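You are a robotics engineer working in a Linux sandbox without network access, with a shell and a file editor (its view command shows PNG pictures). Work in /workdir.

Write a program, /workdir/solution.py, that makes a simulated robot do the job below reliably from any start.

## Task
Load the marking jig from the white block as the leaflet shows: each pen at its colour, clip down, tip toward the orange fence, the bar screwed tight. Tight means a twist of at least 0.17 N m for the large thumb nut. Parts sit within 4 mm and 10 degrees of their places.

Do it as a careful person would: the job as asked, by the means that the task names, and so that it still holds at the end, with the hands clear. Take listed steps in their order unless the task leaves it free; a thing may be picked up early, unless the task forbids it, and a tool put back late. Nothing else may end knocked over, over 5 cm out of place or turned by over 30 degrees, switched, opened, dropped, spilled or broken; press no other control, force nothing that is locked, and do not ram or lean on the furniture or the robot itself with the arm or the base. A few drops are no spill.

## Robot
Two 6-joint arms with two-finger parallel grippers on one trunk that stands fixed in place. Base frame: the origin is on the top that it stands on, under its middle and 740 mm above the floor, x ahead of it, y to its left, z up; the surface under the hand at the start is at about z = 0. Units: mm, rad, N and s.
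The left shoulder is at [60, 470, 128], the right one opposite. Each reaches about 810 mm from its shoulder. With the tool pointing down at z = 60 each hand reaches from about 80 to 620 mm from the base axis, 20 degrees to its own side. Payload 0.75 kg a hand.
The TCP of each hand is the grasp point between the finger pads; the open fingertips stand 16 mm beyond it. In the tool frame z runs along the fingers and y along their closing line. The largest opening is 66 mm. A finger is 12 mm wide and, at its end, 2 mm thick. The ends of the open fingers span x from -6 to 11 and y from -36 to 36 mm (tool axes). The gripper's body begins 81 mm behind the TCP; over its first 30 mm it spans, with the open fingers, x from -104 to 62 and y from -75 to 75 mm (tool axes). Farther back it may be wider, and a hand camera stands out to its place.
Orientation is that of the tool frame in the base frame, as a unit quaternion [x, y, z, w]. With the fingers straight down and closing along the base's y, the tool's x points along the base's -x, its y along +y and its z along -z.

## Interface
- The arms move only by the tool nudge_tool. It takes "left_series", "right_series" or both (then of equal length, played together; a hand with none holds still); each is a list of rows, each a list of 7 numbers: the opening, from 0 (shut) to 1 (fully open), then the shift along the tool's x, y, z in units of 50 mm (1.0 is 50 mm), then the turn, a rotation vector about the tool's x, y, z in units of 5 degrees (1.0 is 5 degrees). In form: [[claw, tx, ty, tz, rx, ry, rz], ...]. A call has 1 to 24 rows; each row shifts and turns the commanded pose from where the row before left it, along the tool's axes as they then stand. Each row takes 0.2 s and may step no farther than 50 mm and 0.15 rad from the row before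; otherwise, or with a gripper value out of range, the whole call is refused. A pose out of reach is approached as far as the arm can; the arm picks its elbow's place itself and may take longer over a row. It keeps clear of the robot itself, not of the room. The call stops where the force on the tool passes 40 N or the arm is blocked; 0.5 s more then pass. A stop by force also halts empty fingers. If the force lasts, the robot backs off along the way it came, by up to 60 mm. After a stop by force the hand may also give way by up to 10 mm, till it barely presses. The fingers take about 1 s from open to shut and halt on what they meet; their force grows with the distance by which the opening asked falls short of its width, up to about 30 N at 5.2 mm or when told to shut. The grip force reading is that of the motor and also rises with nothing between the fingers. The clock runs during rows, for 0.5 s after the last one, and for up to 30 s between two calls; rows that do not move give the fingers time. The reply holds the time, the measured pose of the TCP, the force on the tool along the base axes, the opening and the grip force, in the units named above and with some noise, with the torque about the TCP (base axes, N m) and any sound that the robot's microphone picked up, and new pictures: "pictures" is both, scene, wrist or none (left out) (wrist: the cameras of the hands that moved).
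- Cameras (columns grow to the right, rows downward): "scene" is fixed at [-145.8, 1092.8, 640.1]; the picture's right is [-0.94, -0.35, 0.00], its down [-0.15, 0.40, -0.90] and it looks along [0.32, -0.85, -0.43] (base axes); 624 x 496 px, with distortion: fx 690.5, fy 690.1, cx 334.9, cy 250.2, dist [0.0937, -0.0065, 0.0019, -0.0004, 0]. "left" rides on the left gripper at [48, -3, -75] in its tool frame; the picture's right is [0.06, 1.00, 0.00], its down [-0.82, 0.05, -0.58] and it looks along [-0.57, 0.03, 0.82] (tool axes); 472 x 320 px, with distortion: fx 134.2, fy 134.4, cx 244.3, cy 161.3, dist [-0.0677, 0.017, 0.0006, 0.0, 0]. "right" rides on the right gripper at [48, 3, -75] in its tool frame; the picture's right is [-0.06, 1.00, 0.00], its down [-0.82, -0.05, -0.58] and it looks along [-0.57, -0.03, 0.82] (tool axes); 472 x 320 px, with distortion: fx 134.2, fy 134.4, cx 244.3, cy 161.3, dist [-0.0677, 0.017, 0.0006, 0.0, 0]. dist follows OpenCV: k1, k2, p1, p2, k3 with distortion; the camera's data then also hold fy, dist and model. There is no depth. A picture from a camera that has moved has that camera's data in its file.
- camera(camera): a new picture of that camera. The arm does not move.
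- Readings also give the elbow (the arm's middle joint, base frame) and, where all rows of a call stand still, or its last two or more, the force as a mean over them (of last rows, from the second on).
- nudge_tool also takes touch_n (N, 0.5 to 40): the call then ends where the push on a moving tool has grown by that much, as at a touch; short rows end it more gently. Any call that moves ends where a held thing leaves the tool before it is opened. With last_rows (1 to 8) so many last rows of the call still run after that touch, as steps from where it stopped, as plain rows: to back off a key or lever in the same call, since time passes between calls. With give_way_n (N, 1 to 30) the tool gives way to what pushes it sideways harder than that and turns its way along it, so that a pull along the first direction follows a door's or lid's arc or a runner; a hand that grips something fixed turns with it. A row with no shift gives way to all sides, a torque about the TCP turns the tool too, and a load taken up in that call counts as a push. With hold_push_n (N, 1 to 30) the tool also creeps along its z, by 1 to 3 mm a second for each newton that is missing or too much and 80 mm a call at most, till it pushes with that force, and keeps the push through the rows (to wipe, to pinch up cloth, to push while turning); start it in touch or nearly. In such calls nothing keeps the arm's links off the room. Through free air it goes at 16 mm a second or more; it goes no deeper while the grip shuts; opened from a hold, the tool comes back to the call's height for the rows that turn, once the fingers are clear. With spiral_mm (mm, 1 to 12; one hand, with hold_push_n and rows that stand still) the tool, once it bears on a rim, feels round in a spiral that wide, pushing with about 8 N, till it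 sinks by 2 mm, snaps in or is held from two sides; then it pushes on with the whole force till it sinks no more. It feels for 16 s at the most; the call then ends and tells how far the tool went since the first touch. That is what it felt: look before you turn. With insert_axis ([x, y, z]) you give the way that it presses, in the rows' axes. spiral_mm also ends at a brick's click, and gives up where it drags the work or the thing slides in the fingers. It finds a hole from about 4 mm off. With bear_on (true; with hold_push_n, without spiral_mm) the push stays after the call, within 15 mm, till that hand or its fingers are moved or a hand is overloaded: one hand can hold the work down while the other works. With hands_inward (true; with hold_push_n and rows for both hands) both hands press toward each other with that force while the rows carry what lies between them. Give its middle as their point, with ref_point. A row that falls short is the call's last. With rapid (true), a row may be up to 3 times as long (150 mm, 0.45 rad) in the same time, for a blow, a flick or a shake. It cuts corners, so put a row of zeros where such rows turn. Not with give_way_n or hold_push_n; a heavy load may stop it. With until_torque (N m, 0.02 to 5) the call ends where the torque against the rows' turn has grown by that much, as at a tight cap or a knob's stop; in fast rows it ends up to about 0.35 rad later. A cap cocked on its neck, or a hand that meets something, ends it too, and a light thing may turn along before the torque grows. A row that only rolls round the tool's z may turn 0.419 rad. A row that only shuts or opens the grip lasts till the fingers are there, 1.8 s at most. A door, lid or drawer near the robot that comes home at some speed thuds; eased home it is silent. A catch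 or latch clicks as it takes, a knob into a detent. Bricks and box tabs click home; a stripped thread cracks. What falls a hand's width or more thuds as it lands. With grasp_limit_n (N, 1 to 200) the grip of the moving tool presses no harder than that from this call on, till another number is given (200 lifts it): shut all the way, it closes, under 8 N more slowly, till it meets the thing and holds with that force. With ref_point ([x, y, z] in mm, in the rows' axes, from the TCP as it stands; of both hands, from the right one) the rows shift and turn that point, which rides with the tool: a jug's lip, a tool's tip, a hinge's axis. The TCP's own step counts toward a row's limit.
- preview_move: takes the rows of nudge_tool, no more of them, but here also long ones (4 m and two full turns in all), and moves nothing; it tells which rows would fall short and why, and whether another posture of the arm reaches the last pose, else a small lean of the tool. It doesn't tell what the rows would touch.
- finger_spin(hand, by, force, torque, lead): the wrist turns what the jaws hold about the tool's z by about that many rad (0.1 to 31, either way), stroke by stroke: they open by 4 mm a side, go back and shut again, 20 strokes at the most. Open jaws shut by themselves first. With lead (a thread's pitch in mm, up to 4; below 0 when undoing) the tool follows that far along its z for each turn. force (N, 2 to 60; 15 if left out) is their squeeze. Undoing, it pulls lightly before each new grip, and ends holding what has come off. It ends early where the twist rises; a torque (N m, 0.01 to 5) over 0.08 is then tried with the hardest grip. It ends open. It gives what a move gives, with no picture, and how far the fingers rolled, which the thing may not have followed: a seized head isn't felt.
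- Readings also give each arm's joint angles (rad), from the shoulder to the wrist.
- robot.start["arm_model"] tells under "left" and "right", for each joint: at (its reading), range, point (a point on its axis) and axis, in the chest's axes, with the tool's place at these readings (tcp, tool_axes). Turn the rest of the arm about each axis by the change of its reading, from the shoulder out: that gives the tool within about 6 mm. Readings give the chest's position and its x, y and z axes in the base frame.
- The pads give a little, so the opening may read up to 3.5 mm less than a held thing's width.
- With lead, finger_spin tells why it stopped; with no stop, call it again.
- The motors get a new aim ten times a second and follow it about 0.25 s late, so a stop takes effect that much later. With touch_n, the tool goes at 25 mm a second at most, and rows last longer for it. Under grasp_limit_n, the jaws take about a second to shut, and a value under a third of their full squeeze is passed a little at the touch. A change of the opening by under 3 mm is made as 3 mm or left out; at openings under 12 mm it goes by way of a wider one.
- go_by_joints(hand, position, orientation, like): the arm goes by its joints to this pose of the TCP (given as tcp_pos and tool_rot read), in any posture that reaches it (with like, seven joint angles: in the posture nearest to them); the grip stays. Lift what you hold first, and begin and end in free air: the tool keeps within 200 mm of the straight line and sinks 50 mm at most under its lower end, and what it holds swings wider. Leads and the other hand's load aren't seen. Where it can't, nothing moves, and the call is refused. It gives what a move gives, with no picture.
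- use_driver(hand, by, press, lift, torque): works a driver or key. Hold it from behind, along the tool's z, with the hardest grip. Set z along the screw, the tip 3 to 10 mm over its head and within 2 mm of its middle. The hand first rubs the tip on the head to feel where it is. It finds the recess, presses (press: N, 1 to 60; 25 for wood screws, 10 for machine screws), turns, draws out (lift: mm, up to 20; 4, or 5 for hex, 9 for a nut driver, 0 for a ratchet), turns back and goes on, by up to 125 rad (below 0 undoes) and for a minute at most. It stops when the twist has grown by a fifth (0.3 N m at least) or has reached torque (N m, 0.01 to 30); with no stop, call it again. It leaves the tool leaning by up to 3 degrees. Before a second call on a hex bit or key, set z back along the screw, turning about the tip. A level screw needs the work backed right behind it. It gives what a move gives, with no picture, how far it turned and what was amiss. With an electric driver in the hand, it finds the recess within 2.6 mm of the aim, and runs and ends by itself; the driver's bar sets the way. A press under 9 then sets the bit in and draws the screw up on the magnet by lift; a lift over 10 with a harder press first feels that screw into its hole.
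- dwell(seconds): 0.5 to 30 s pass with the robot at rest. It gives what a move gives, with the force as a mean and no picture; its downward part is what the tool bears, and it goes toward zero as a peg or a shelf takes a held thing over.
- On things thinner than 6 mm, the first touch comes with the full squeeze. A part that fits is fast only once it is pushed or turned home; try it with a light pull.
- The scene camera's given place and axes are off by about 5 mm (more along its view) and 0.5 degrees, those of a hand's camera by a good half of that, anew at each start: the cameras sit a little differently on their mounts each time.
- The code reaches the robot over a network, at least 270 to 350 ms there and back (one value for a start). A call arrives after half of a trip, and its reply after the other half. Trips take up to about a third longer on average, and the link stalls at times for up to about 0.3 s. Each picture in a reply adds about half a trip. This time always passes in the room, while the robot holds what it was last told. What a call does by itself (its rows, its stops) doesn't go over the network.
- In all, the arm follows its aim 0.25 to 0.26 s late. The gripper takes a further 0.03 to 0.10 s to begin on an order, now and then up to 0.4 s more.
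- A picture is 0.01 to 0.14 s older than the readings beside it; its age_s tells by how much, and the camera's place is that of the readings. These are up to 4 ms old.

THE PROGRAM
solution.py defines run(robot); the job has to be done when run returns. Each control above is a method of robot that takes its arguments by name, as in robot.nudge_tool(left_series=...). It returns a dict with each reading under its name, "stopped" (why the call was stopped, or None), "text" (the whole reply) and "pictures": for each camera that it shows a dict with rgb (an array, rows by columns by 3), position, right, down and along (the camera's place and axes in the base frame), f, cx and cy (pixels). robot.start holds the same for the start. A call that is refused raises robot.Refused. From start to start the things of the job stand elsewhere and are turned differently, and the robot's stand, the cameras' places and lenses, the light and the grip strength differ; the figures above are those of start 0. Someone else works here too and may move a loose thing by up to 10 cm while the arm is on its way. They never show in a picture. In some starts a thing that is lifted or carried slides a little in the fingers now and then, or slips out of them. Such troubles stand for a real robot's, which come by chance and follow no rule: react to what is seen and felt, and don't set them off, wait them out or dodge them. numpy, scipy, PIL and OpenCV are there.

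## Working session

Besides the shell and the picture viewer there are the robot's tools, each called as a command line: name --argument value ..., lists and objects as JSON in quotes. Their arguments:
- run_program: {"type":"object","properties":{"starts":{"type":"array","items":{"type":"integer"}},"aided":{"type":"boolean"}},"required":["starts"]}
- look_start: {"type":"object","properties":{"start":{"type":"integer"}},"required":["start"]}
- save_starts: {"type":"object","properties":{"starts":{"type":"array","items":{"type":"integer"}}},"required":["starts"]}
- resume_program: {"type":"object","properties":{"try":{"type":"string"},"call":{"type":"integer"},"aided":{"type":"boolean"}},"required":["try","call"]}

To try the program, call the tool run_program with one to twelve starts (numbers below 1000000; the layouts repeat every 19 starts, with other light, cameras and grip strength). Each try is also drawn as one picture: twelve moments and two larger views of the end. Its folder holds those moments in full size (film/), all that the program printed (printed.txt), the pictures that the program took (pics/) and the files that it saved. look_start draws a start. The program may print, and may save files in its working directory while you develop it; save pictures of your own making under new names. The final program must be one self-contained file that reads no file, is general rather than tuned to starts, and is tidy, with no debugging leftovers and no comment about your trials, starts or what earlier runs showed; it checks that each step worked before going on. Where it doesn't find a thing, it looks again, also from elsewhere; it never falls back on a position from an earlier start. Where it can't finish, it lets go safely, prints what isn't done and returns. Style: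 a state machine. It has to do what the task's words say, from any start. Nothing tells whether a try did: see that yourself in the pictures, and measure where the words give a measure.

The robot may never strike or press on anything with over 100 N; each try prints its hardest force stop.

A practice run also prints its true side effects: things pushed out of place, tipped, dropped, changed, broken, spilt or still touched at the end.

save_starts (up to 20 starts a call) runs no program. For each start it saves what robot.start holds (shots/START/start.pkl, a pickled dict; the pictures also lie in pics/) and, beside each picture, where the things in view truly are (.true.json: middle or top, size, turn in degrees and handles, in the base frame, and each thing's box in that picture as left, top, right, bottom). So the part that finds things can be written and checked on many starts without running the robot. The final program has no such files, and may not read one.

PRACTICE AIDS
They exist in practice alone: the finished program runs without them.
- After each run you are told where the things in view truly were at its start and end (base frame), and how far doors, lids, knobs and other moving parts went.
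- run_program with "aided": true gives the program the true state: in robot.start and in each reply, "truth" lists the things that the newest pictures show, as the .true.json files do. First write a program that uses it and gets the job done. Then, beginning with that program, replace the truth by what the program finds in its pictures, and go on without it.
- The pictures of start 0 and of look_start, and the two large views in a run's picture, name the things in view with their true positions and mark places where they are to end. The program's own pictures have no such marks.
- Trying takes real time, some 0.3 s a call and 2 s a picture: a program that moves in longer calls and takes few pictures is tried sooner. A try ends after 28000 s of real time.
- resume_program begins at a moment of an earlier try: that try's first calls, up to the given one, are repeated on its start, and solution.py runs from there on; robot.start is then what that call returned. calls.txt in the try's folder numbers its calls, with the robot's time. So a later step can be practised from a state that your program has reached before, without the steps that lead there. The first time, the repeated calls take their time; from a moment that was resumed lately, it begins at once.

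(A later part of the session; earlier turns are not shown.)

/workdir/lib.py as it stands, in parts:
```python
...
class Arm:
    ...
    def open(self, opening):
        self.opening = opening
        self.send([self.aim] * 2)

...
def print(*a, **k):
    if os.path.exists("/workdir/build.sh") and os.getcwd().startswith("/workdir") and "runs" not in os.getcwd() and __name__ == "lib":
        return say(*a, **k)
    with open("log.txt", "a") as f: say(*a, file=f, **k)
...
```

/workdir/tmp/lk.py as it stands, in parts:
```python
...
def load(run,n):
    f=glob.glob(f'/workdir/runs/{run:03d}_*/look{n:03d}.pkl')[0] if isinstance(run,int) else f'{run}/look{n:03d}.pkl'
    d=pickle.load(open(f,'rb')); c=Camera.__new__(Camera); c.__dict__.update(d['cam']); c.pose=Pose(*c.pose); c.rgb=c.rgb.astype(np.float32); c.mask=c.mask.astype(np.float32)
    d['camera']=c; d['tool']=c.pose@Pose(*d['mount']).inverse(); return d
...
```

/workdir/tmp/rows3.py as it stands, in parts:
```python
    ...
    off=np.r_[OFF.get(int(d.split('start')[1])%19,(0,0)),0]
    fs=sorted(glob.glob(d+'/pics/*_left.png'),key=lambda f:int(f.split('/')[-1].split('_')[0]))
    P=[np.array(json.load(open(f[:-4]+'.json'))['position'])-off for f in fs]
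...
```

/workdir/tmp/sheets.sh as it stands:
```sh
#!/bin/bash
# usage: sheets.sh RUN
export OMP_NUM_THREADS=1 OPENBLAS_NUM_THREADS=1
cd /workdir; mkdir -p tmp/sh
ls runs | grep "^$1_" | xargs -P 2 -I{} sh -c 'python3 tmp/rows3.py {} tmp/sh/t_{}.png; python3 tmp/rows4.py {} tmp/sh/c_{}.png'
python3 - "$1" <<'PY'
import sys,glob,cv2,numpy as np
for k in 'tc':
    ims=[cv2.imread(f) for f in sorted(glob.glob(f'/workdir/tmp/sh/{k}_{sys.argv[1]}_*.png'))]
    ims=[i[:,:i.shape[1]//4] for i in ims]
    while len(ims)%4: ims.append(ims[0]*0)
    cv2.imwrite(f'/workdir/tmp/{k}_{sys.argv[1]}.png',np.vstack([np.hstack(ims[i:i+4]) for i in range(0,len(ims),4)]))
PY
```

```bash
cd /workdir; sed -n 2395,2541p solution.py; sed -n 870,905p solution.py; grep -n "TIGHT_TWISTS\|SNUG_TWIST" solution.py; tail -25 runs/046_start191/calls.txt | cut -c1-240
```

```text
        if not nuts:
            return self.survey
        nut = min(nuts, key=lambda nut: own.chain.sign * nut.pose.p[1])
        for _ in range(3):
            camera = self.close_look(nut.pose.p, 170)
            places = [place for place in self.nut_places(camera) if np.linalg.norm((place - nut.pose.p)[:2]) < 30]
            place = min(places, key=lambda place: np.linalg.norm(place - nut.pose.p), default=nut.pose.p)
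            if np.linalg.norm((place - nut.pose.p)[:2]) < 12:
                break
            nut.pose = Pose(place, nut.pose.R)
        pose = nut_from_above(camera, place, Solids(station.prisms(but=nut)))
        if pose is None or not places and pose.R[2, 2] < 0.9:
            self.lose(nut, "the nut is not where it was seen")
        if nut.pose.R[2, 2] < -0.9 and pose.R[2, 2] > 0.9:
            pose = Pose(pose.p, nut.pose.R)
        nut.pose = pose
        plan = plan_nut(own, self.other(own), nut)
        if plan is None:
            self.lose(nut, f"no grip for the nut at {pose.p.round()}")
        arm, grasp, opening, straight = plan
        self.use(arm).opening = opening
        arm.swing(grasp @ Pose(-40 * Z))
        grasp = grasp.moved(self.follow_nut(arm.look(), nut))
        arm.slide(grasp.moved(Z * 7), pace=6)
        arm.settle(grasp.moved(Z * 7), (1, 1, 3))
        arm.slide(grasp, pace=3)
        arm.settle(grasp, (1.5, 1.5, 2), tries=3)
        self.pinch(nut, NUT_WIDTH)
        camera, held = arm.look(), grasp.inverse() @ nut.pose
        if straight:
            self.follow_nut(camera, nut)
            if nut_is_flipped(camera, nut.pose.p + NUT_HALF * Z):
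                nut.pose = nut.pose @ rotation(X, np.pi)
                raise Trouble("the nut stands on its head")
        self.thing = nut
        arm.take(nut, Pose(arm.pose().inner(nut.pose.p) * (1, straight, 1), held.R))
        arm.slide(arm.pose().moved(Z * 45), pace=10)
        return self.set_nut if straight else self.hand_nut_over

    def follow_nut(self, camera, nut):
        """Corrects the place of a nut by its hole, if that faces up; returns the correction."""
        if abs(nut.pose.R[2, 2]) < 0.9:
            return np.zeros(3)
        hole = nut_hole(camera, nut.pose.p + NUT_HALF * Z)
        if hole is None:
            self.lose(nut, "the nut is no longer there")
        shift = hole - NUT_HALF * Z - nut.pose.p
        nut.pose = nut.pose.moved(shift)
        return shift

    def hand_nut_over(self):
        """Sets the held nut down on the table, as upright as it can, where the stud's own arm can take it."""
        arm = self.use(self.arm)
        arm.slide(arm.pose().moved(Z * 12), pace=6)
        pose, after = plan_handover(arm, self.arms[self.plan])
        for stop in way_round(arm, pose.moved(Z * 30)):
            arm.swing(stop, pace=25)
        arm.look()
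        arm.slide(pose, pace=5)
        arm.leave(38, after)
        arm.slide(pose.moved(Z * 45))
        return self.decide

    def watch_nut(self, arm):
        """Makes sure that the nut has not slid in the fingers."""
        camera = arm.look()
        top = arm.pose().outer(arm.held.p - NUT_HALF * Z)
        hole = nut_hole(camera, top)
        if hole is None or np.linalg.norm(hole - top) > 1.2:
            raise Trouble("the nut has slid in the fingers")

    def set_nut(self):
        """Sets the nut on its stud, where it sinks by the length of the thread's lead-in."""
        arm = self.arm
        seat = started_nut(arm.side).p

        def place(rise):
            return Pose(seat + Z * rise - DOWN @ arm.held.p, DOWN)

        for stop in way_round(arm, place(30)):
            arm.swing(stop, pace=25)
        self.watch_nut(arm)
        for attempt in range(6):
            aside = 0.8 * min(attempt // 2, 1) * heading(2.4 * attempt)
            arm.slide(place(11).moved(aside), pace=4)
            self.watch_nut(arm)
            arm.settle(place(9).moved(aside), (0.5, 0.5, 1.5), tries=8)
            arm.slide(place(0).moved(aside), pace=3)
            miss = arm.pose().outer(arm.held.p) - seat
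            if miss[2] < 2.5:
                self.watch_nut(arm)
                arm.roll(arm.chain.sign * (2.7 * arm.chain.sign - arm.q[5]), 0.3)
                arm.leave(36, started_nut(arm.side), ("stud", arm.side))
                return self.screw_nut
        raise Trouble("the nut does not go onto the stud")

    def gauge_nut(self, arm, nut):
        """Measures how high the nut stands on its stud."""
        for _ in range(3):
            height = nut_on_stud(arm.look(), STUDS[arm.side])
            if height and height < NUT_STARTED_Z + 3:
                nut.pose = Pose(STUDS[arm.side] + Z * max(height, NUT_HOME_Z))
                return
            arm.roll(-0.8 * np.sign(arm.q[5]) * arm.chain.sign, 0.4)
        self.lose(nut, f"the nut is not on the {arm.side} stud")

    def screw_nut(self):
        """Runs the nut down stroke by stroke, slowly near the end, and tightens it."""
        arm = self.use(self.arms[self.plan])
        nut, sign = self.station.at("stud", arm.side), arm.chain.sign
        arm.opening = 36
        if np.linalg.norm(arm.pose().p - nut.pose.p) > 20:
            arm.swing(Pose(nut.pose.p + 40 * Z, DOWN))
            self.gauge_nut(arm, nut)
            arm.slide(Pose(nut.pose.p + SCREW_DEPTH * Z, DOWN), pace=6)
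        snug, slipped = False, False
        for stroke in range(16):
            arm.roll((-1.0 if snug else -2.8) - sign * arm.q[5], 0.4)
            if stroke % 4 == 0 or snug:
                self.gauge_nut(arm, nut)
            arm.settle(Pose.from_axes(nut.pose.p + SCREW_DEPTH * Z, arm.pose().R[:, 0], -Z))
            arm.steady()
            arm.shut(NUT_WIDTH)
            start = arm.q[5]
            if snug:
                free = arm.roll(1.2, 0.04, until_torque=TIGHT_TWISTS[slipped])
                slipped = slipped or free
            else:
                stride = 0.4 if nut.pose.p[2] > NUT_HOME_Z + 1.2 else 0.12
                free = arm.roll(2.8 - sign * start, stride, until_torque=SNUG_TWIST)
            turns = sign * (arm.q[5] - start) / (2 * np.pi)
            nut.pose = Pose(nut.pose.p - Z * min(turns, nut.pose.p[2] - NUT_HOME_Z))
            arm.open(36)
            if snug and not free:
                break
            snug = not free
        else:
            raise Trouble("the nut does not get tight")
        if nut.pose.p[2] > NUT_HOME_Z + 2:
            raise Trouble("the nut jams above the bar")
        self.tight.add(arm.side)
        arm.slide(arm.pose().moved(Z * 50))
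        return self.decide


def run(robot):
    Job(robot).run()
            rows.append([min(self.opening / FULL_OPENING, 1), *(step[:3] / 50), *(step[3:] / (5 * DEG))])
            last = pose
        return [[float(value) for value in row] for row in rows]

    def strides(self, a, b):
        """How many rows it takes from one aim to the next."""
        step = self.chain.tool(b).minus(self.chain.tool(a))
        return int(max(np.linalg.norm(step[:3]) / 46, np.linalg.norm(step[3:]) / 0.14)) + 1

    def nudge(self, rows, aim, **options):
        """Runs rows that end at this aim; tells whether they ran to their end. Only a twist may stop them."""
        self.note(self.call("nudge_tool", **{self.side + "_series": rows}, **options))
        stopped = self.reply["stopped"]
        if "out of reach" in self.reply["text"]:
            stopped = f"the {self.side} hand fell short of its aim"
            self.berth += 6 * ("body" in self.reply["text"])
        self.aim = (self.q if stopped else aim).copy()
        if stopped and not ("until_torque" in options and "torque" in stopped):
            self.wake()
            raise Trouble(stopped)
        return not stopped

    def send(self, aims, **options):
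        aims = [q for a, b in zip([self.aim] + aims, aims) for q in np.linspace(a, b, self.strides(a, b) + 1)[1:]]
        for first in range(0, len(aims), 24):
            part = aims[first:first + 24]
            self.nudge(self.rows(part), part[-1], **options)

    def lead(self, path):
        """The aims that take the joints along a path, each leading by the friction that it meets."""
        aims, last, lead = [], self.q, self.aim - self.q
        for q in path:
            moving = np.abs(q - last) > 0.0004
            self.direction = np.where(moving, np.sign(q - last), self.direction)
            lead = np.where(moving, self.trail(q, self.direction)[0], lead)
            aims.append(q + lead)
1748:SNUG_TWIST, TIGHT_TWISTS = 0.12, (0.27, 0.22)           # the second is for fingers that slip at the first
2520:                free = arm.roll(1.2, 0.04, until_torque=TIGHT_TWISTS[slipped])
2524:                free = arm.roll(2.8 - sign * start, stride, until_torque=SNUG_TWIST)
569 1223.3 s nudge_tool
570 1228.7 s nudge_tool
571 1230.5 s nudge_tool
572 1234.4 s nudge_tool
573 1235.6 s nudge_tool
574 1236.6 s nudge_tool
575 1238.2 s nudge_tool
576 1245.5 s nudge_tool
577 1251.0 s nudge_tool
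578 1252.3 s nudge_tool
579 1256.2 s nudge_tool
580 1257.2 s nudge_tool
581 1258.6 s nudge_tool
582 1262.1 s nudge_tool
583 1263.5 s nudge_tool
584 1264.9 s nudge_tool
585 1265.2 s camera
586 1267.3 s nudge_tool
587 1268.3 s nudge_tool
588 1269.9 s nudge_tool
589 1272.5 s nudge_tool
590 1274.0 s nudge_tool
591 1276.2 s nudge_tool
592 1277.2 s go_by_joints
593 1280.1 s nudge_tool
```

```bash
cd /workdir; grep -n "def lay_pen" solution.py; sed -n '/    def lay_pen/,/    def check_pens/p' solution.py | head -120; cat runs/046_start194/printed.txt; ls runs/046_start194/pics/*_left.png | sed 's#.*/##; s#_left.png##' | sort -n | tr '\n' ' '
```

```text
2078:    def lay_pen(self):
    def lay_pen(self):
        """Lays the held pen in its slot; it comes down anew if its clip or an end has caught on something."""
        arm, slot = self.left, self.plan[0]

        def place(rise):
            return lying(slot).moved(Z * rise - X * PEN_CREEP) @ arm.held.inverse()

        arm.swing(place(32))
        self.check_hold(arm)
        for _ in range(3):
            arm.slide(place(14), pace=5)
            arm.settle(place(14), (0.8, 1.3, 3))
            if not self.check_hold(arm):
                break
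        if not roomy(arm.obstacles(), 18, place(0), -2.5):
            raise Trouble("the pen has slid too far to be laid down")
        for attempt in range(3):
            if attempt:
                arm.slide(place(14), pace=5)
            arm.settle(place(14), (0.9, 1.5, 3))
            arm.slide(place(0), pace=4)
            if arm.pose().p[2] < place(3.5).p[2]:
                break
        arm.leave(18, lying(slot), ("slot", slot))
        arm.slide(place(40))
        self.check_seat(self.thing)
        return self.decide

    def check_seat(self, pen):
        """Makes sure from right above that the pen lies deep in its slot."""
        arm, slot = self.left, pen.seat[1]
        for rise in (15, -8, 0):
            pose, seated = pen_in_slot(arm.look(), slot, pen.colour)
            if seated:
                return
            arm.slide(arm.pose().moved(Z * rise))
        if pose is None:
            self.lose(pen, f"the pen is not in slot {slot + 1}")
        pen.pose, pen.seat = pose, None
        raise Trouble(f"the pen does not lie right in slot {slot + 1}")

    def check_pens(self):
lay_pen: the pen does not lie right in slot 1
lay_pen: the pen does not lie right in slot 6
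The jig is loaded.
000 007 015 018 023 026 043 047 051 065 069 072 076 079 084 089 101 105 108 113 115 120 125 136 140 143 148 150 159 161 163 176 180 187 190 203 205 216 220 223 227 230 234 239 249 252 255 258 261 267 269 273 277 288 290 294 297 301 303 307 312 322 326 329 332 335 339 344 354 356 359 364 368 370 378 381 383 394 397 404 406 418 420 430 433 436 440 443 447 449 453 464 467 470 474 478 482 486 497 500 503 506 509 514 518 528 531 535 540 543 547 550 553 556 579 706 715 719 721 726 730 734 760 782 
```

run_program --starts '[203,204,205,206,207,208,209,210,211,212,213,214]'

```text
start 203: the program ran to its end; ended at 1260 s after 607 calls; force stops 0; side effects: none; picture: runs/047_start203/film.png
truly, at the start (base frame, mm): thick pen middle [301.0, 231.0, 76.0], turned 8.0 degrees; thick pen middle [259.0, 280.0, 76.0], turned -14.0 degrees; thick pen middle [385.0, 230.0, 76.0], turned 20.0 degrees; thick pen middle [385.0, 279.0, 76.0], turned 0.0 degrees; thick pen middle [259.0, 231.0, 76.0], turned -6.0 degrees; thick pen middle [301.0, 279.0, 76.0], turned 12.0 degrees; thick pen middle [427.0, 232.0, 76.0], turned -18.0 degrees; thick pen middle [343.0, 231.0, 76.0], turned 5.0 degrees; thick pen middle [427.0, 278.0, 76.0], turned 16.0 degrees; thick pen middle [343.0, 279.0, 76.0], turned -9.0 degrees; clamp bar middle [460.0, 0.0, 22.0], turned -90.0 degrees; large thumb nut middle [449.0, -262.0, 8.0], turned 58.0 degrees; large thumb nut middle [91.0, -237.0, 8.0], turned 84.0 degrees; leaflet middle [606.0, -22.0, 133.0], turned -88.0 degrees; ink refill middle [304.0, -386.0, 52.0], turned -90.0 degrees; ink refill middle [254.0, -386.0, 52.0], turned -90.0 degrees
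truly, at the end (base frame, mm): thick pen middle [312.0, 117.0, 27.0], turned 90.0 degrees; thick pen middle [313.0, 65.0, 27.0], turned 90.0 degrees; thick pen middle [312.0, 91.0, 27.0], turned -90.0 degrees; thick pen middle [313.0, 13.0, 27.0], turned -90.0 degrees; thick pen middle [313.0, 39.0, 27.0], turned 90.0 degrees; thick pen middle [312.0, -39.0, 27.0], turned 90.0 degrees; thick pen middle [311.0, -13.0, 27.0], turned 90.0 degrees; thick pen middle [311.0, -65.0, 27.0], turned -90.0 degrees; thick pen middle [313.0, -117.0, 27.0], turned -90.0 degrees; thick pen middle [311.0, -91.0, 27.0], turned -90.0 degrees; clamp bar middle [346.0, 0.0, 41.0], turned -90.0 degrees; large thumb nut middle [347.0, -147.0, 55.0], turned 34.0 degrees; large thumb nut middle [347.0, 147.0, 55.0], turned -92.0 degrees; ink refill middle [254.0, -386.0, 52.0], turned -90.0 degrees; ink refill middle [304.0, -386.0, 52.0], turned -90.0 degrees; ink refill middle [354.0, -386.0, 52.0], turned -90.0 degrees
The jig is loaded.

start 204: the program ran to its end; ended at 1257 s after 586 calls; force stops 0; side effects: none; picture: runs/047_start204/film.png
truly, at the start (base frame, mm): thick pen middle [301.0, 231.0, 76.0], turned 8.0 degrees; thick pen middle [259.0, 280.0, 76.0], turned -14.0 degrees; thick pen middle [385.0, 230.0, 76.0], turned 20.0 degrees; thick pen middle [385.0, 279.0, 76.0], turned 0.0 degrees; thick pen middle [259.0, 231.0, 76.0], turned -6.0 degrees; thick pen middle [301.0, 279.0, 76.0], turned 12.0 degrees; thick pen middle [427.0, 232.0, 76.0], turned -18.0 degrees; thick pen middle [343.0, 231.0, 76.0], turned 5.0 degrees; thick pen middle [427.0, 278.0, 76.0], turned 16.0 degrees; thick pen middle [343.0, 279.0, 76.0], turned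 -9.0 degrees; clamp bar middle [460.0, 0.0, 22.0], turned -90.0 degrees; large thumb nut middle [178.0, -192.0, 8.0], turned -41.0 degrees; large thumb nut middle [247.0, -297.0, 8.0], turned -171.0 degrees; leaflet middle [609.0, 6.0, 133.0], turned -86.0 degrees; ink refill middle [354.0, -386.0, 52.0], turned -90.0 degrees; ink refill middle [304.0, -386.0, 52.0], turned -90.0 degrees
truly, at the end (base frame, mm): thick pen middle [312.0, 117.0, 27.0], turned -90.0 degrees; thick pen middle [312.0, 65.0, 27.0], turned 90.0 degrees; thick pen middle [312.0, 91.0, 27.0], turned 90.0 degrees; thick pen middle [312.0, 13.0, 27.0], turned 90.0 degrees; thick pen middle [313.0, 39.0, 27.0], turned 90.0 degrees; thick pen middle [311.0, -39.0, 27.0], turned -90.0 degrees; thick pen middle [313.0, -13.0, 27.0], turned -90.0 degrees; thick pen middle [312.0, -65.0, 27.0], turned -90.0 degrees; thick pen middle [312.0, -117.0, 27.0], turned 90.0 degrees; thick pen middle [312.0, -91.0, 27.0], turned 90.0 degrees; clamp bar middle [347.0, 1.0, 41.0], turned -90.0 degrees; large thumb nut middle [347.0, 147.0, 55.0], turned 116.0 degrees; large thumb nut middle [347.0, -147.0, 55.0], turned 169.0 degrees; ink refill middle [254.0, -386.0, 52.0], turned -90.0 degrees; ink refill middle [304.0, -386.0, 52.0], turned -90.0 degrees; ink refill middle [354.0, -386.0, 52.0], turned -90.0 degrees
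The jig is loaded.

start 205: the program ran to its end; ended at 1216 s after 544 calls; force stops 0; side effects: none; picture: runs/047_start205/film.png
truly, at the start (base frame, mm): thick pen middle [301.0, 231.0, 76.0], turned 8.0 degrees; thick pen middle [259.0, 280.0, 76.0], turned -14.0 degrees; thick pen middle [385.0, 230.0, 76.0], turned 20.0 degrees; thick pen middle [385.0, 279.0, 76.0], turned 0.0 degrees; thick pen middle [259.0, 231.0, 76.0], turned -6.0 degrees; thick pen middle [301.0, 279.0, 76.0], turned 12.0 degrees; thick pen middle [427.0, 232.0, 76.0], turned -18.0 degrees; thick pen middle [343.0, 231.0, 76.0], turned 5.0 degrees; thick pen middle [427.0, 278.0, 76.0], turned 16.0 degrees; thick pen middle [343.0, 279.0, 76.0], turned -9.0 degrees; clamp bar middle [448.0, 48.0, 22.0], turned -96.0 degrees; large thumb nut middle [191.0, -94.0, 8.0], turned 44.0 degrees; large thumb nut middle [116.0, -291.0, 8.0], turned -1.0 degrees; pen grip middle [405.0, -445.0, 33.0], turned -70.0 degrees; ink refill middle [404.0, -386.0, 52.0], turned -90.0 degrees; pen grip middle [355.0, -445.0, 33.0], turned -90.0 degrees
truly, at the end (base frame, mm): thick pen middle [312.0, 117.0, 27.0], turned -90.0 degrees; thick pen middle [313.0, 65.0, 27.0], turned 90.0 degrees; thick pen middle [312.0, 91.0, 27.0], turned 90.0 degrees; thick pen middle [312.0, 13.0, 27.0], turned 90.0 degrees; thick pen middle [312.0, 39.0, 27.0], turned 90.0 degrees; thick pen middle [314.0, -39.0, 27.0], turned 90.0 degrees; thick pen middle [312.0, -13.0, 27.0], turned -90.0 degrees; thick pen middle [312.0, -65.0, 27.0], turned 90.0 degrees; thick pen middle [312.0, -117.0, 27.0], turned 90.0 degrees; thick pen middle [312.0, -91.0, 27.0], turned 90.0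 degrees; clamp bar middle [347.0, 1.0, 41.0], turned -90.0 degrees; large thumb nut middle [347.0, 147.0, 55.0], turned 22.0 degrees; large thumb nut middle [347.0, -147.0, 55.0], turned -24.0 degrees; ink refill middle [254.0, -386.0, 52.0], turned -90.0 degrees; ink refill middle [304.0, -386.0, 52.0], turned -90.0 degrees; ink refill middle [354.0, -386.0, 52.0], turned -90.0 degrees
The jig is loaded.

start 206: the program ran to its end; ended at 1369 s after 647 calls; force stops 0; side effects: none; picture: runs/047_start206/film.png
truly, at the start (base frame, mm): thick pen middle [301.0, 231.0, 76.0], turned 8.0 degrees; thick pen middle [259.0, 280.0, 76.0], turned -14.0 degrees; thick pen middle [385.0, 230.0, 76.0], turned 20.0 degrees; thick pen middle [385.0, 279.0, 76.0], turned 0.0 degrees; thick pen middle [259.0, 231.0, 76.0], turned -6.0 degrees; thick pen middle [301.0, 279.0, 76.0], turned 12.0 degrees; thick pen middle [427.0, 232.0, 76.0], turned -18.0 degrees; thick pen middle [343.0, 231.0, 76.0], turned 5.0 degrees; thick pen middle [427.0, 278.0, 76.0], turned 16.0 degrees; thick pen middle [343.0, 279.0, 76.0], turned -9.0 degrees; clamp bar middle [441.0, -26.0, 15.0], turned -104.0 degrees; large thumb nut middle [308.0, -294.0, 8.0], turned 17.0 degrees; large thumb nut middle [136.0, -274.0, 8.0], turned -45.0 degrees; pen grip middle [405.0, -445.0, 33.0], turned -70.0 degrees; ink refill middle [404.0, -386.0, 52.0], turned -90.0 degrees; pen grip middle [355.0, -445.0, 33.0], turned -90.0 degrees
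truly, at the end (base frame, mm): thick pen middle [312.0, 117.0, 27.0], turned -90.0 degrees; thick pen middle [313.0, 65.0, 27.0], turned 90.0 degrees; thick pen middle [312.0, 91.0, 27.0], turned -90.0 degrees; thick pen middle [312.0, 13.0, 27.0], turned -90.0 degrees; thick pen middle [311.0, 39.0, 27.0], turned 90.0 degrees; thick pen middle [311.0, -39.0, 27.0], turned -90.0 degrees; thick pen middle [312.0, -13.0, 27.0], turned 90.0 degrees; thick pen middle [312.0, -65.0, 27.0], turned 90.0 degrees; thick pen middle [312.0, -117.0, 27.0], turned -90.0 degrees; thick pen middle [312.0, -91.0, 27.0], turned -90.0 degrees; clamp bar middle [346.0, 1.0, 41.0], turned -90.0 degrees; large thumb nut middle [347.0, -147.0, 55.0], turned -8.0 degrees; large thumb nut middle [347.0, 147.0, 55.0], turned 142.0 degrees; ink refill middle [254.0, -386.0, 52.0], turned -90.0 degrees; ink refill middle [304.0, -386.0, 52.0], turned -90.0 degrees; ink refill middle [354.0, -386.0, 52.0], turned -90.0 degrees
lay_pen: the pen does not lie right in slot 6
The jig is loaded.

start 207: the program ran to its end; ended at 1279 s after 579 calls; force stops 0; side effects: none; picture: runs/047_start207/film.png
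truly, at the start (base frame, mm): thick pen middle [301.0, 231.0, 76.0], turned 8.0 degrees; thick pen middle [259.0, 280.0, 76.0], turned -14.0 degrees; thick pen middle [385.0, 230.0, 76.0], turned 20.0 degrees; thick pen middle [385.0, 279.0, 76.0], turned 0.0 degrees; thick pen middle [259.0, 231.0, 76.0], turned -6.0 degrees; thick pen middle [301.0, 279.0, 76.0], turned 12.0 degrees; thick pen middle [427.0, 232.0, 76.0], turned -18.0 degrees; thick pen middle [343.0, 231.0, 76.0], turned 5.0 degrees; thick pen middle [427.0, 278.0, 76.0], turned 16.0 degrees; thick pen middle [343.0, 279.0, 76.0], turned -9.0 degrees; clamp bar middle [460.0, 0.0, 22.0], turned -90.0 degrees; large thumb nut middle [421.0, -193.0, 8.0], turned 173.0 degrees; large thumb nut middle [335.0, -181.0, 13.0], turned 165.0 degrees; leaflet middle [605.0, 75.0, 133.0], turned -95.0 degrees; ink refill middle [304.0, -386.0, 52.0], turned -90.0 degrees; ink refill middle [254.0, -386.0, 52.0], turned -90.0 degrees
truly, at the end (base frame, mm): thick pen middle [312.0, 117.0, 27.0], turned 90.0 degrees; thick pen middle [312.0, 65.0, 27.0], turned 90.0 degrees; thick pen middle [312.0, 91.0, 27.0], turned 90.0 degrees; thick pen middle [311.0, 13.0, 27.0], turned 90.0 degrees; thick pen middle [313.0, 39.0, 27.0], turned 90.0 degrees; thick pen middle [312.0, -39.0, 27.0], turned 90.0 degrees; thick pen middle [312.0, -13.0, 27.0], turned -90.0 degrees; thick pen middle [311.0, -65.0, 27.0], turned -90.0 degrees; thick pen middle [311.0, -117.0, 27.0], turned -90.0 degrees; thick pen middle [312.0, -91.0, 27.0], turned 90.0 degrees; clamp bar middle [347.0, 1.0, 41.0], turned -90.0 degrees; large thumb nut middle [347.0, -147.0, 55.0], turned 148.0 degrees; large thumb nut middle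 [347.0, 147.0, 55.0], turned 117.0 degrees; ink refill middle [254.0, -386.0, 52.0], turned -90.0 degrees; ink refill middle [304.0, -386.0, 52.0], turned -90.0 degrees; ink refill middle [354.0, -386.0, 52.0], turned -90.0 degrees
The jig is loaded.

start 208: the program ran to its end; ended at 1210 s after 560 calls; force stops 0; side effects: none; picture: runs/047_start208/film.png
truly, at the start (base frame, mm): thick pen middle [301.0, 231.0, 76.0], turned 8.0 degrees; thick pen middle [259.0, 280.0, 76.0], turned -14.0 degrees; thick pen middle [385.0, 230.0, 76.0], turned 20.0 degrees; thick pen middle [385.0, 279.0, 76.0], turned 0.0 degrees; thick pen middle [259.0, 231.0, 76.0], turned -6.0 degrees; thick pen middle [301.0, 279.0, 76.0], turned 12.0 degrees; thick pen middle [427.0, 232.0, 76.0], turned -18.0 degrees; thick pen middle [343.0, 231.0, 76.0], turned 5.0 degrees; thick pen middle [427.0, 278.0, 76.0], turned 16.0 degrees; thick pen middle [343.0, 279.0, 76.0], turned -9.0 degrees; clamp bar middle [460.0, 0.0, 22.0], turned -90.0 degrees; large thumb nut middle [157.0, -77.0, 8.0], turned -111.0 degrees; large thumb nut middle [191.0, -202.0, 8.0], turned 109.0 degrees; pen grip middle [405.0, -445.0, 33.0], turned -70.0 degrees; ink refill middle [404.0, -386.0, 52.0], turned -90.0 degrees; pen grip middle [355.0, -445.0, 33.0], turned -90.0 degrees
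truly, at the end (base frame, mm): thick pen middle [312.0, 117.0, 27.0], turned 90.0 degrees; thick pen middle [312.0, 65.0, 27.0], turned 90.0 degrees; thick pen middle [311.0, 91.0, 27.0], turned 90.0 degrees; thick pen middle [313.0, 13.0, 27.0], turned -90.0 degrees; thick pen middle [312.0, 39.0, 27.0], turned 90.0 degrees; thick pen middle [312.0, -39.0, 27.0], turned -90.0 degrees; thick pen middle [312.0, -13.0, 27.0], turned -90.0 degrees; thick pen middle [312.0, -65.0, 27.0], turned 90.0 degrees; thick pen middle [310.0, -117.0, 27.0], turned -90.0 degrees; thick pen middle [312.0, -91.0, 27.0], turned -90.0 degrees; clamp bar middle [347.0, 0.0, 41.0], turned -90.0 degrees; large thumb nut middle [347.0, 147.0, 55.0], turned -135.0 degrees; large thumb nut middle [347.0, -147.0, 55.0], turned 86.0 degrees; ink refill middle [254.0, -386.0, 52.0], turned -90.0 degrees; ink refill middle [304.0, -386.0, 52.0], turned -90.0 degrees; ink refill middle [354.0, -386.0, 52.0], turned -90.0 degrees
The jig is loaded.

start 209: the program ran to its end; ended at 1245 s after 575 calls; force stops 0; side effects: none; picture: runs/047_start209/film.png
truly, at the start (base frame, mm): thick pen middle [251.0, 281.0, 76.0], turned 8.0 degrees; thick pen middle [209.0, 330.0, 76.0], turned -14.0 degrees; thick pen middle [335.0, 280.0, 76.0], turned 20.0 degrees; thick pen middle [335.0, 329.0, 76.0], turned 0.0 degrees; thick pen middle [209.0, 281.0, 76.0], turned -6.0 degrees; thick pen middle [251.0, 329.0, 76.0], turned 12.0 degrees; thick pen middle [377.0, 282.0, 76.0], turned -18.0 degrees; thick pen middle [293.0, 281.0, 76.0], turned 5.0 degrees; thick pen middle [377.0, 328.0, 76.0], turned 16.0 degrees; thick pen middle [293.0, 329.0, 76.0], turned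 -9.0 degrees; clamp bar middle [403.0, 45.0, 22.0], turned -90.0 degrees; large thumb nut middle [395.0, -204.0, 8.0], turned 79.0 degrees; large thumb nut middle [155.0, -211.0, 8.0], turned 26.0 degrees; pen grip middle [355.0, -395.0, 33.0], turned -70.0 degrees; ink refill middle [354.0, -336.0, 52.0], turned -90.0 degrees; pen grip middle [305.0, -395.0, 33.0], turned -90.0 degrees
truly, at the end (base frame, mm): thick pen middle [262.0, 167.0, 27.0], turned -90.0 degrees; thick pen middle [262.0, 115.0, 27.0], turned 90.0 degrees; thick pen middle [262.0, 141.0, 27.0], turned -90.0 degrees; thick pen middle [263.0, 63.0, 27.0], turned -90.0 degrees; thick pen middle [261.0, 89.0, 27.0], turned 90.0 degrees; thick pen middle [261.0, 11.0, 27.0], turned 90.0 degrees; thick pen middle [262.0, 37.0, 27.0], turned 90.0 degrees; thick pen middle [261.0, -15.0, 27.0], turned 90.0 degrees; thick pen middle [264.0, -67.0, 27.0], turned 90.0 degrees; thick pen middle [261.0, -41.0, 27.0], turned -90.0 degrees; clamp bar middle [297.0, 51.0, 41.0], turned -90.0 degrees; large thumb nut middle [297.0, 197.0, 55.0], turned -95.0 degrees; large thumb nut middle [297.0, -97.0, 55.0], turned 1.0 degrees; ink refill middle [254.0, -336.0, 52.0], turned -90.0 degrees; ink refill middle [304.0, -336.0, 52.0], turned -90.0 degrees; pen grip middle [205.0, -395.0, 33.0], turned -80.0 degrees
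The jig is loaded.

start 210: the program ran to its end; ended at 1333 s after 608 calls; force stops 0; side effects: none; picture: runs/047_start210/film.png
truly, at the start (base frame, mm): thick pen middle [301.0, 231.0, 76.0], turned 8.0 degrees; thick pen middle [259.0, 280.0, 76.0], turned -14.0 degrees; thick pen middle [385.0, 230.0, 76.0], turned 20.0 degrees; thick pen middle [385.0, 279.0, 76.0], turned 0.0 degrees; thick pen middle [259.0, 231.0, 76.0], turned -6.0 degrees; thick pen middle [301.0, 279.0, 76.0], turned 12.0 degrees; thick pen middle [427.0, 232.0, 76.0], turned -18.0 degrees; thick pen middle [343.0, 231.0, 76.0], turned 5.0 degrees; thick pen middle [427.0, 278.0, 76.0], turned 16.0 degrees; thick pen middle [343.0, 279.0, 76.0], turned -9.0 degrees; clamp bar middle [460.0, 0.0, 22.0], turned -90.0 degrees; large thumb nut middle [417.0, -150.0, 8.0], turned -87.0 degrees; large thumb nut middle [230.0, -281.0, 8.0], turned 86.0 degrees; leaflet middle [586.0, 13.0, 133.0], turned -91.0 degrees; ink refill middle [304.0, -386.0, 52.0], turned -90.0 degrees; ink refill middle [254.0, -386.0, 52.0], turned -90.0 degrees
truly, at the end (base frame, mm): thick pen middle [312.0, 117.0, 27.0], turned 90.0 degrees; thick pen middle [311.0, 65.0, 27.0], turned -90.0 degrees; thick pen middle [312.0, 91.0, 27.0], turned 90.0 degrees; thick pen middle [313.0, 13.0, 27.0], turned 90.0 degrees; thick pen middle [313.0, 39.0, 27.0], turned 90.0 degrees; thick pen middle [313.0, -39.0, 27.0], turned 90.0 degrees; thick pen middle [312.0, -13.0, 27.0], turned -90.0 degrees; thick pen middle [309.0, -65.0, 27.0], turned -90.0 degrees; thick pen middle [313.0, -117.0, 27.0], turned -90.0 degrees; thick pen middle [309.0, -91.0, 27.0], turned -90.0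 degrees; clamp bar middle [346.0, 0.0, 41.0], turned -90.0 degrees; large thumb nut middle [347.0, 147.0, 55.0], turned 75.0 degrees; large thumb nut middle [347.0, -147.0, 55.0], turned 64.0 degrees; ink refill middle [254.0, -386.0, 52.0], turned -90.0 degrees; ink refill middle [304.0, -386.0, 52.0], turned -90.0 degrees; ink refill middle [354.0, -386.0, 52.0], turned -90.0 degrees
The jig is loaded.

start 211: the program ran to its end; ended at 1666 s after 777 calls; force stops 0; side effects: none; picture: runs/047_start211/film.png
truly, at the start (base frame, mm): thick pen middle [301.0, 331.0, 76.0], turned 8.0 degrees; thick pen middle [259.0, 380.0, 76.0], turned -14.0 degrees; thick pen middle [385.0, 330.0, 76.0], turned 20.0 degrees; thick pen middle [385.0, 379.0, 76.0], turned 0.0 degrees; thick pen middle [259.0, 331.0, 76.0], turned -6.0 degrees; thick pen middle [301.0, 379.0, 76.0], turned 12.0 degrees; thick pen middle [427.0, 332.0, 76.0], turned -18.0 degrees; thick pen middle [343.0, 331.0, 76.0], turned 5.0 degrees; thick pen middle [427.0, 378.0, 76.0], turned 16.0 degrees; thick pen middle [343.0, 379.0, 76.0], turned -9.0 degrees; clamp bar middle [460.0, 100.0, 22.0], turned -90.0 degrees; large thumb nut middle [94.0, -58.0, 8.0], turned -146.0 degrees; large thumb nut middle [194.0, 86.0, 8.0], turned -110.0 degrees; pen grip middle [405.0, -345.0, 33.0], turned -70.0 degrees; pen grip middle [355.0, -345.0, 33.0], turned -90.0 degrees; pen grip middle [305.0, -345.0, 33.0], turned -60.0 degrees
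truly, at the end (base frame, mm): thick pen middle [313.0, 217.0, 27.0], turned -90.0 degrees; thick pen middle [311.0, 165.0, 27.0], turned 90.0 degrees; thick pen middle [312.0, 191.0, 27.0], turned -90.0 degrees; thick pen middle [311.0, 113.0, 27.0], turned -90.0 degrees; thick pen middle [313.0, 139.0, 27.0], turned 90.0 degrees; thick pen middle [312.0, 61.0, 27.0], turned 90.0 degrees; thick pen middle [312.0, 87.0, 27.0], turned 90.0 degrees; thick pen middle [312.0, 35.0, 27.0], turned -90.0 degrees; thick pen middle [311.0, -17.0, 27.0], turned -90.0 degrees; thick pen middle [311.0, 9.0, 27.0], turned 90.0 degrees; clamp bar middle [347.0, 99.0, 41.0], turned -90.0 degrees; large thumb nut middle [347.0, 247.0, 55.0], turned 115.0 degrees; large thumb nut middle [347.0, -47.0, 55.0], turned -130.0 degrees; ink refill middle [254.0, -286.0, 52.0], turned -90.0 degrees; ink refill middle [304.0, -286.0, 52.0], turned -90.0 degrees; ink refill middle [354.0, -286.0, 52.0], turned -90.0 degrees
lay_pen: the pen does not lie right in slot 3
lift_nut: stopped in row 7 (right hand): the held thing left the tool; the commanded pose is now the measured one
the nut has slipped out of the right hand
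lift_nut: the nut stands on its head
The jig is loaded.

start 212: the program ran to its end; ended at 1282 s after 592 calls; force stops 0; side effects: none; picture: runs/047_start212/film.png
truly, at the start (base frame, mm): thick pen middle [301.0, 231.0, 76.0], turned 8.0 degrees; thick pen middle [259.0, 280.0, 76.0], turned -14.0 degrees; thick pen middle [385.0, 230.0, 76.0], turned 20.0 degrees; thick pen middle [385.0, 279.0, 76.0], turned 0.0 degrees; thick pen middle [259.0, 231.0, 76.0], turned -6.0 degrees; thick pen middle [301.0, 279.0, 76.0], turned 12.0 degrees; thick pen middle [427.0, 232.0, 76.0], turned -18.0 degrees; thick pen middle [343.0, 231.0, 76.0], turned 5.0 degrees; thick pen middle [427.0, 278.0, 76.0], turned 16.0 degrees; thick pen middle [343.0, 279.0, 76.0], turned -9.0 degrees; clamp bar middle [460.0, 0.0, 22.0], turned -90.0 degrees; large thumb nut middle [310.0, -217.0, 16.0], turned -152.0 degrees; large thumb nut middle [111.0, -116.0, 8.0], turned 168.0 degrees; pen grip middle [405.0, -445.0, 33.0], turned -70.0 degrees; ink refill middle [404.0, -386.0, 52.0], turned -90.0 degrees; pen grip middle [355.0, -445.0, 33.0], turned -90.0 degrees
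truly, at the end (base frame, mm): thick pen middle [312.0, 117.0, 27.0], turned 90.0 degrees; thick pen middle [313.0, 65.0, 27.0], turned 90.0 degrees; thick pen middle [313.0, 91.0, 27.0], turned 90.0 degrees; thick pen middle [312.0, 13.0, 27.0], turned -90.0 degrees; thick pen middle [313.0, 39.0, 27.0], turned 90.0 degrees; thick pen middle [312.0, -39.0, 27.0], turned -90.0 degrees; thick pen middle [311.0, -13.0, 27.0], turned -90.0 degrees; thick pen middle [310.0, -65.0, 27.0], turned -90.0 degrees; thick pen middle [310.0, -117.0, 27.0], turned 90.0 degrees; thick pen middle [312.0, -91.0, 27.0], turned -90.0 degrees; clamp bar middle [346.0, -1.0, 41.0], turned -90.0 degrees; large thumb nut middle [347.0, -147.0, 55.0], turned 179.0 degrees; large thumb nut middle [347.0, 147.0, 55.0], turned -35.0 degrees; ink refill middle [254.0, -386.0, 52.0], turned -90.0 degrees; ink refill middle [304.0, -386.0, 52.0], turned -90.0 degrees; ink refill middle [354.0, -386.0, 52.0], turned -90.0 degrees
The jig is loaded.

start 213: the program ran to its end; ended at 1330 s after 604 calls; force stops 0; side effects: none; picture: runs/047_start213/film.png
truly, at the start (base frame, mm): thick pen middle [301.0, 331.0, 76.0], turned 8.0 degrees; thick pen middle [259.0, 380.0, 76.0], turned -14.0 degrees; thick pen middle [385.0, 330.0, 76.0], turned 20.0 degrees; thick pen middle [385.0, 379.0, 76.0], turned 0.0 degrees; thick pen middle [259.0, 331.0, 76.0], turned -6.0 degrees; thick pen middle [301.0, 379.0, 76.0], turned 12.0 degrees; thick pen middle [427.0, 332.0, 76.0], turned -18.0 degrees; thick pen middle [343.0, 331.0, 76.0], turned 5.0 degrees; thick pen middle [427.0, 378.0, 76.0], turned 16.0 degrees; thick pen middle [343.0, 379.0, 76.0], turned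 -9.0 degrees; clamp bar middle [453.0, -39.0, 20.0], turned -89.0 degrees; large thumb nut middle [208.0, -156.0, 8.0], turned 30.0 degrees; large thumb nut middle [239.0, -207.0, 8.0], turned 109.0 degrees; pen grip middle [405.0, -345.0, 33.0], turned -70.0 degrees; pen grip middle [355.0, -345.0, 33.0], turned -90.0 degrees; pen grip middle [305.0, -345.0, 33.0], turned -60.0 degrees
truly, at the end (base frame, mm): thick pen middle [311.0, 217.0, 27.0], turned 90.0 degrees; thick pen middle [311.0, 165.0, 27.0], turned 90.0 degrees; thick pen middle [312.0, 191.0, 27.0], turned 90.0 degrees; thick pen middle [312.0, 113.0, 27.0], turned 90.0 degrees; thick pen middle [313.0, 139.0, 27.0], turned 90.0 degrees; thick pen middle [312.0, 61.0, 27.0], turned -90.0 degrees; thick pen middle [313.0, 87.0, 27.0], turned -90.0 degrees; thick pen middle [313.0, 35.0, 27.0], turned -90.0 degrees; thick pen middle [312.0, -17.0, 27.0], turned -90.0 degrees; thick pen middle [311.0, 9.0, 27.0], turned -90.0 degrees; clamp bar middle [347.0, 99.0, 41.0], turned -90.0 degrees; large thumb nut middle [347.0, 247.0, 55.0], turned -173.0 degrees; large thumb nut middle [347.0, -47.0, 55.0], turned 116.0 degrees; ink refill middle [254.0, -286.0, 52.0], turned -90.0 degrees; ink refill middle [304.0, -286.0, 52.0], turned -90.0 degrees; ink refill middle [354.0, -286.0, 52.0], turned -90.0 degrees
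lift_nut: the nut is no longer there
The jig is loaded.

start 214: the program ran to its end; ended at 1307 s after 610 calls; force stops 0; side effects: none; picture: runs/047_start214/film.png
truly, at the start (base frame, mm): thick pen middle [251.0, 281.0, 76.0], turned 8.0 degrees; thick pen middle [209.0, 330.0, 76.0], turned -14.0 degrees; thick pen middle [335.0, 280.0, 76.0], turned 20.0 degrees; thick pen middle [335.0, 329.0, 76.0], turned 0.0 degrees; thick pen middle [209.0, 281.0, 76.0], turned -6.0 degrees; thick pen middle [251.0, 329.0, 76.0], turned 12.0 degrees; thick pen middle [377.0, 282.0, 76.0], turned -18.0 degrees; thick pen middle [293.0, 281.0, 76.0], turned 5.0 degrees; thick pen middle [377.0, 328.0, 76.0], turned 16.0 degrees; thick pen middle [293.0, 329.0, 76.0], turned -9.0 degrees; clamp bar middle [375.0, 67.0, 20.0], turned -81.0 degrees; large thumb nut middle [402.0, -142.0, 8.0], turned -86.0 degrees; large thumb nut middle [107.0, 81.0, 8.0], turned -75.0 degrees; pen grip middle [355.0, -395.0, 33.0], turned -70.0 degrees; ink refill middle [354.0, -336.0, 52.0], turned -90.0 degrees; pen grip middle [305.0, -395.0, 33.0], turned -90.0 degrees
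truly, at the end (base frame, mm): thick pen middle [262.0, 167.0, 27.0], turned -90.0 degrees; thick pen middle [261.0, 115.0, 27.0], turned 90.0 degrees; thick pen middle [263.0, 141.0, 27.0], turned -90.0 degrees; thick pen middle [262.0, 63.0, 27.0], turned -90.0 degrees; thick pen middle [262.0, 89.0, 27.0], turned 90.0 degrees; thick pen middle [261.0, 11.0, 27.0], turned 90.0 degrees; thick pen middle [263.0, 37.0, 27.0], turned 90.0 degrees; thick pen middle [261.0, -15.0, 27.0], turned 90.0 degrees; thick pen middle [262.0, -67.0, 27.0], turned -90.0 degrees; thick pen middle [262.0, -41.0, 27.0], turned -90.0 degrees; clamp bar middle [297.0, 50.0, 41.0], turned -90.0 degrees; large thumb nut middle [297.0, -97.0, 55.0], turned -103.0 degrees; large thumb nut middle [297.0, 197.0, 55.0], turned -98.0 degrees; ink refill middle [304.0, -336.0, 52.0], turned -90.0 degrees; pen grip middle [205.0, -395.0, 33.0], turned -80.0 degrees; pen grip middle [255.0, -395.0, 33.0], turned -60.0 degrees
The jig is loaded.
```

```bash
cd /workdir; (tmp/sheets.sh 047 > tmp/sheets047.log 2>&1 &) ; grep -l "does not lie right" runs/0[34]*/printed.txt; python3 - <<'EOF'
import glob,json,numpy as np
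OFF={0:(-50,50),5:(-50,50),2:(0,100),4:(0,100),8:(-50,0),12:(-50,0),10:(0,50)}
for r in ['046_start194','047_start206','047_start211']:
    off=np.r_[OFF.get(int(r.split('start')[1])%19,(0,0)),0]
    fs=sorted(glob.glob(f'runs/{r}/pics/*_left.png'),key=lambda f:int(f.split('/')[-1].split('_')[0]))
    print(r)
    print(' '.join(f"{f.split('/')[-1][:3]}:{tuple((np.array(json.load(open(f[:-4]+'.json'))['position'])-off).round().astype(int).tolist())}".replace(' ','') for f in fs[:75] if abs(np.array(json.load(open(f[:-4]+'.json'))['position'])[1]-off[1])<160))
EOF
```

```text
runs/035_start97/printed.txt
runs/035_start98/printed.txt
runs/036_start110/printed.txt
runs/040_start142/printed.txt
runs/045_start187/printed.txt
runs/046_start194/printed.txt
runs/047_start206/printed.txt
runs/047_start211/printed.txt
046_start194
007:(292,47,384) 015:(215,37,272) 018:(226,4,282) 043:(128,96,333) 047:(400,56,330) 076:(293,57,153) 079:(292,58,140) 084:(294,59,168) 105:(382,99,101) 108:(385,130,83) 113:(295,83,157) 115:(296,84,138) 120:(296,85,166) 140:(298,98,100) 143:(299,130,82) 148:(296,110,157) 150:(295,110,137) 159:(296,110,165) 161:(296,110,180) 163:(295,110,170) 176:(303,112,165) 180:(319,111,169) 187:(320,113,203) 227:(292,109,155) 230:(295,110,142) 234:(295,110,170) 261:(293,6,154) 267:(294,6,140) 269:(295,6,141) 273:(298,7,167) 294:(256,98,100) 297:(258,130,82) 301:(294,31,155) 303:(294,32,137) 307:(295,32,165) 332:(292,-44,153) 335:(292,-46,143) 339:(292,-46,169) 359:(426,102,99) 364:(427,130,84) 368:(292,-19,156) 370:(294,-19,137) 378:(293,-20,166)
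047_start206
007:(290,146,385) 015:(224,40,272) 018:(236,7,281) 043:(132,102,342) 047:(355,115,333) 076:(305,67,150) 078:(308,69,137) 083:(307,68,164) 104:(368,105,102) 109:(375,138,86) 114:(304,94,151) 116:(306,94,135) 121:(306,95,162) 143:(287,106,103) 146:(291,137,85) 151:(306,120,154) 154:(307,120,136) 158:(308,121,163) 184:(306,15,153) 187:(306,16,135) 192:(306,17,165) 213:(243,108,103) 216:(251,138,86) 221:(304,42,152) 226:(306,42,135) 230:(306,43,161) 256:(302,-36,151) 260:(304,-35,135) 264:(303,-35,162) 285:(389,112,98) 289:(402,141,87) 293:(303,-9,151) 296:(305,-10,135) 306:(304,-12,162) 308:(304,-12,177) 310:(305,-12,166) 322:(312,-13,162) 329:(319,-12,201) 368:(304,-10,150) 370:(306,-8,133) 379:(304,-9,162)
047_start211
007:(292,47,383) 015:(221,36,270) 018:(230,2,278) 043:(133,100,336) 047:(392,57,335) 076:(296,56,156) 078:(297,58,139) 088:(298,56,168) 090:(297,56,184) 093:(298,55,172) 106:(306,59,165) 109:(321,59,165) 117:(318,59,202) 158:(298,56,153) 164:(298,57,139) 169:(298,58,166) 188:(388,97,98) 191:(389,129,86) 196:(300,82,158) 200:(298,82,138) 204:(299,83,166) 223:(305,100,103) 226:(306,131,84) 231:(300,109,157) 233:(298,109,138) 237:(300,109,164) 262:(294,4,156) 265:(296,5,138) 270:(296,6,166) 288:(263,98,102) 292:(265,133,85) 297:(297,31,155) 300:(298,31,138) 304:(297,32,164) 329:(298,-46,157) 331:(297,-46,137) 335:(297,-44,168) 355:(430,97,103) 358:(431,130,86) 362:(296,-21,157) 368:(296,-20,138) 372:(297,-21,164)
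```

View /workdir/runs/047_start211/film.png

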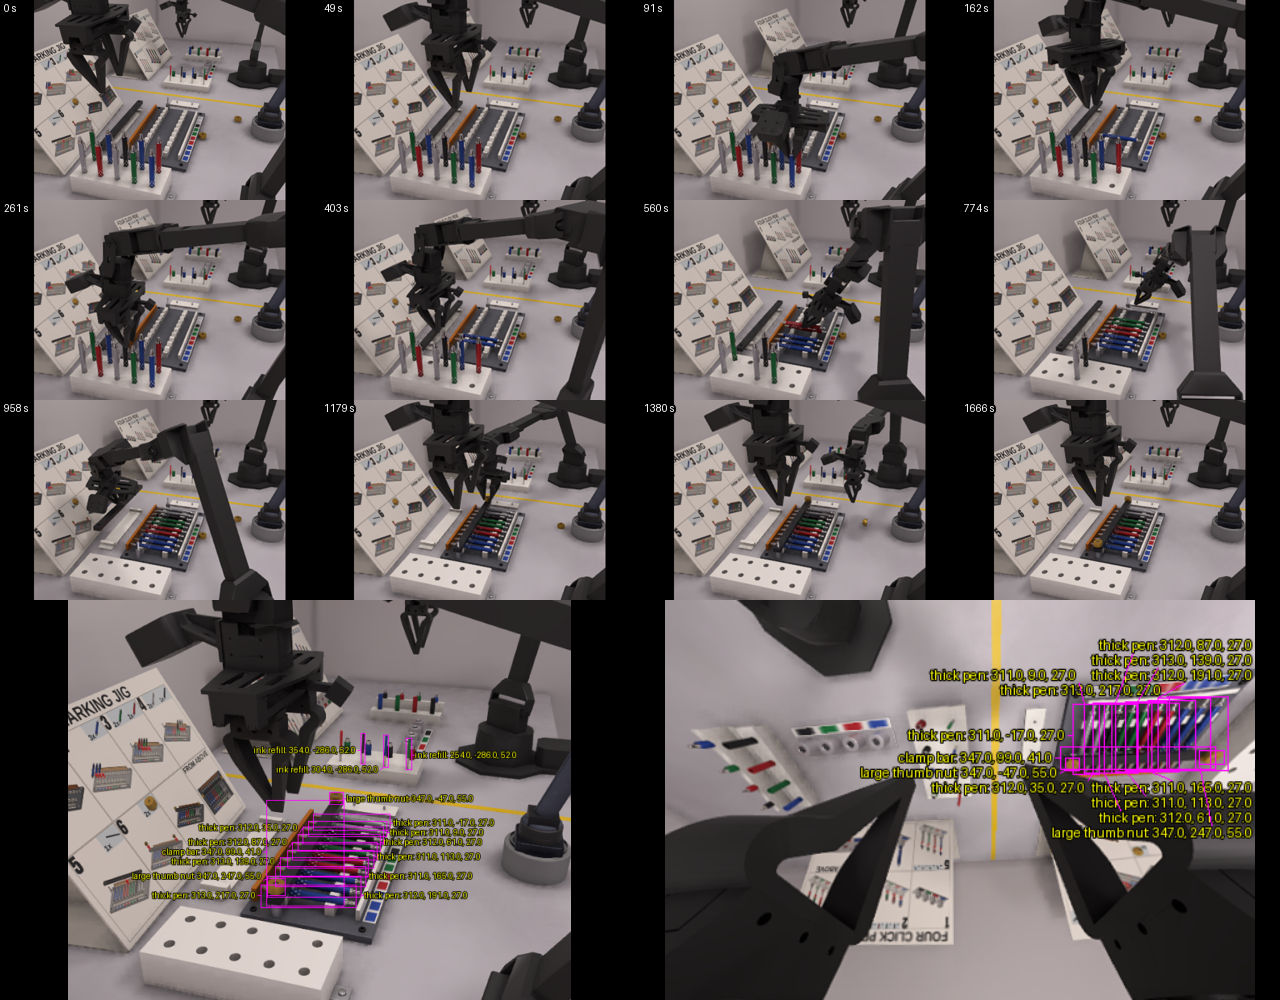

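```bash
cd /workdir; python3 - <<'EOF'
import cv2,numpy as np
rows=[('046_start194',['150','159','161','234']),('046_start194',['370','378','381','383']),('047_start206',['296','306','308','379']),('047_start211',['078','088','090','169'])]
out=[]
for r,ns in rows:
    ims=[]
    for n in ns:
        im=cv2.imread(f'runs/{r}/pics/{n}_left.png')[60:260,190:300]
        im=cv2.resize(im,None,fx=2.6,fy=1.6,interpolation=cv2.INTER_CUBIC); cv2.putText(im,r[-3:]+':'+n,(3,14),0,0.5,(0,255,255),1); ims.append(im)
    out.append(np.hstack(ims))
cv2.imwrite('tmp/b.png',np.vstack(out))
EOF
```

```text
(no output)
```

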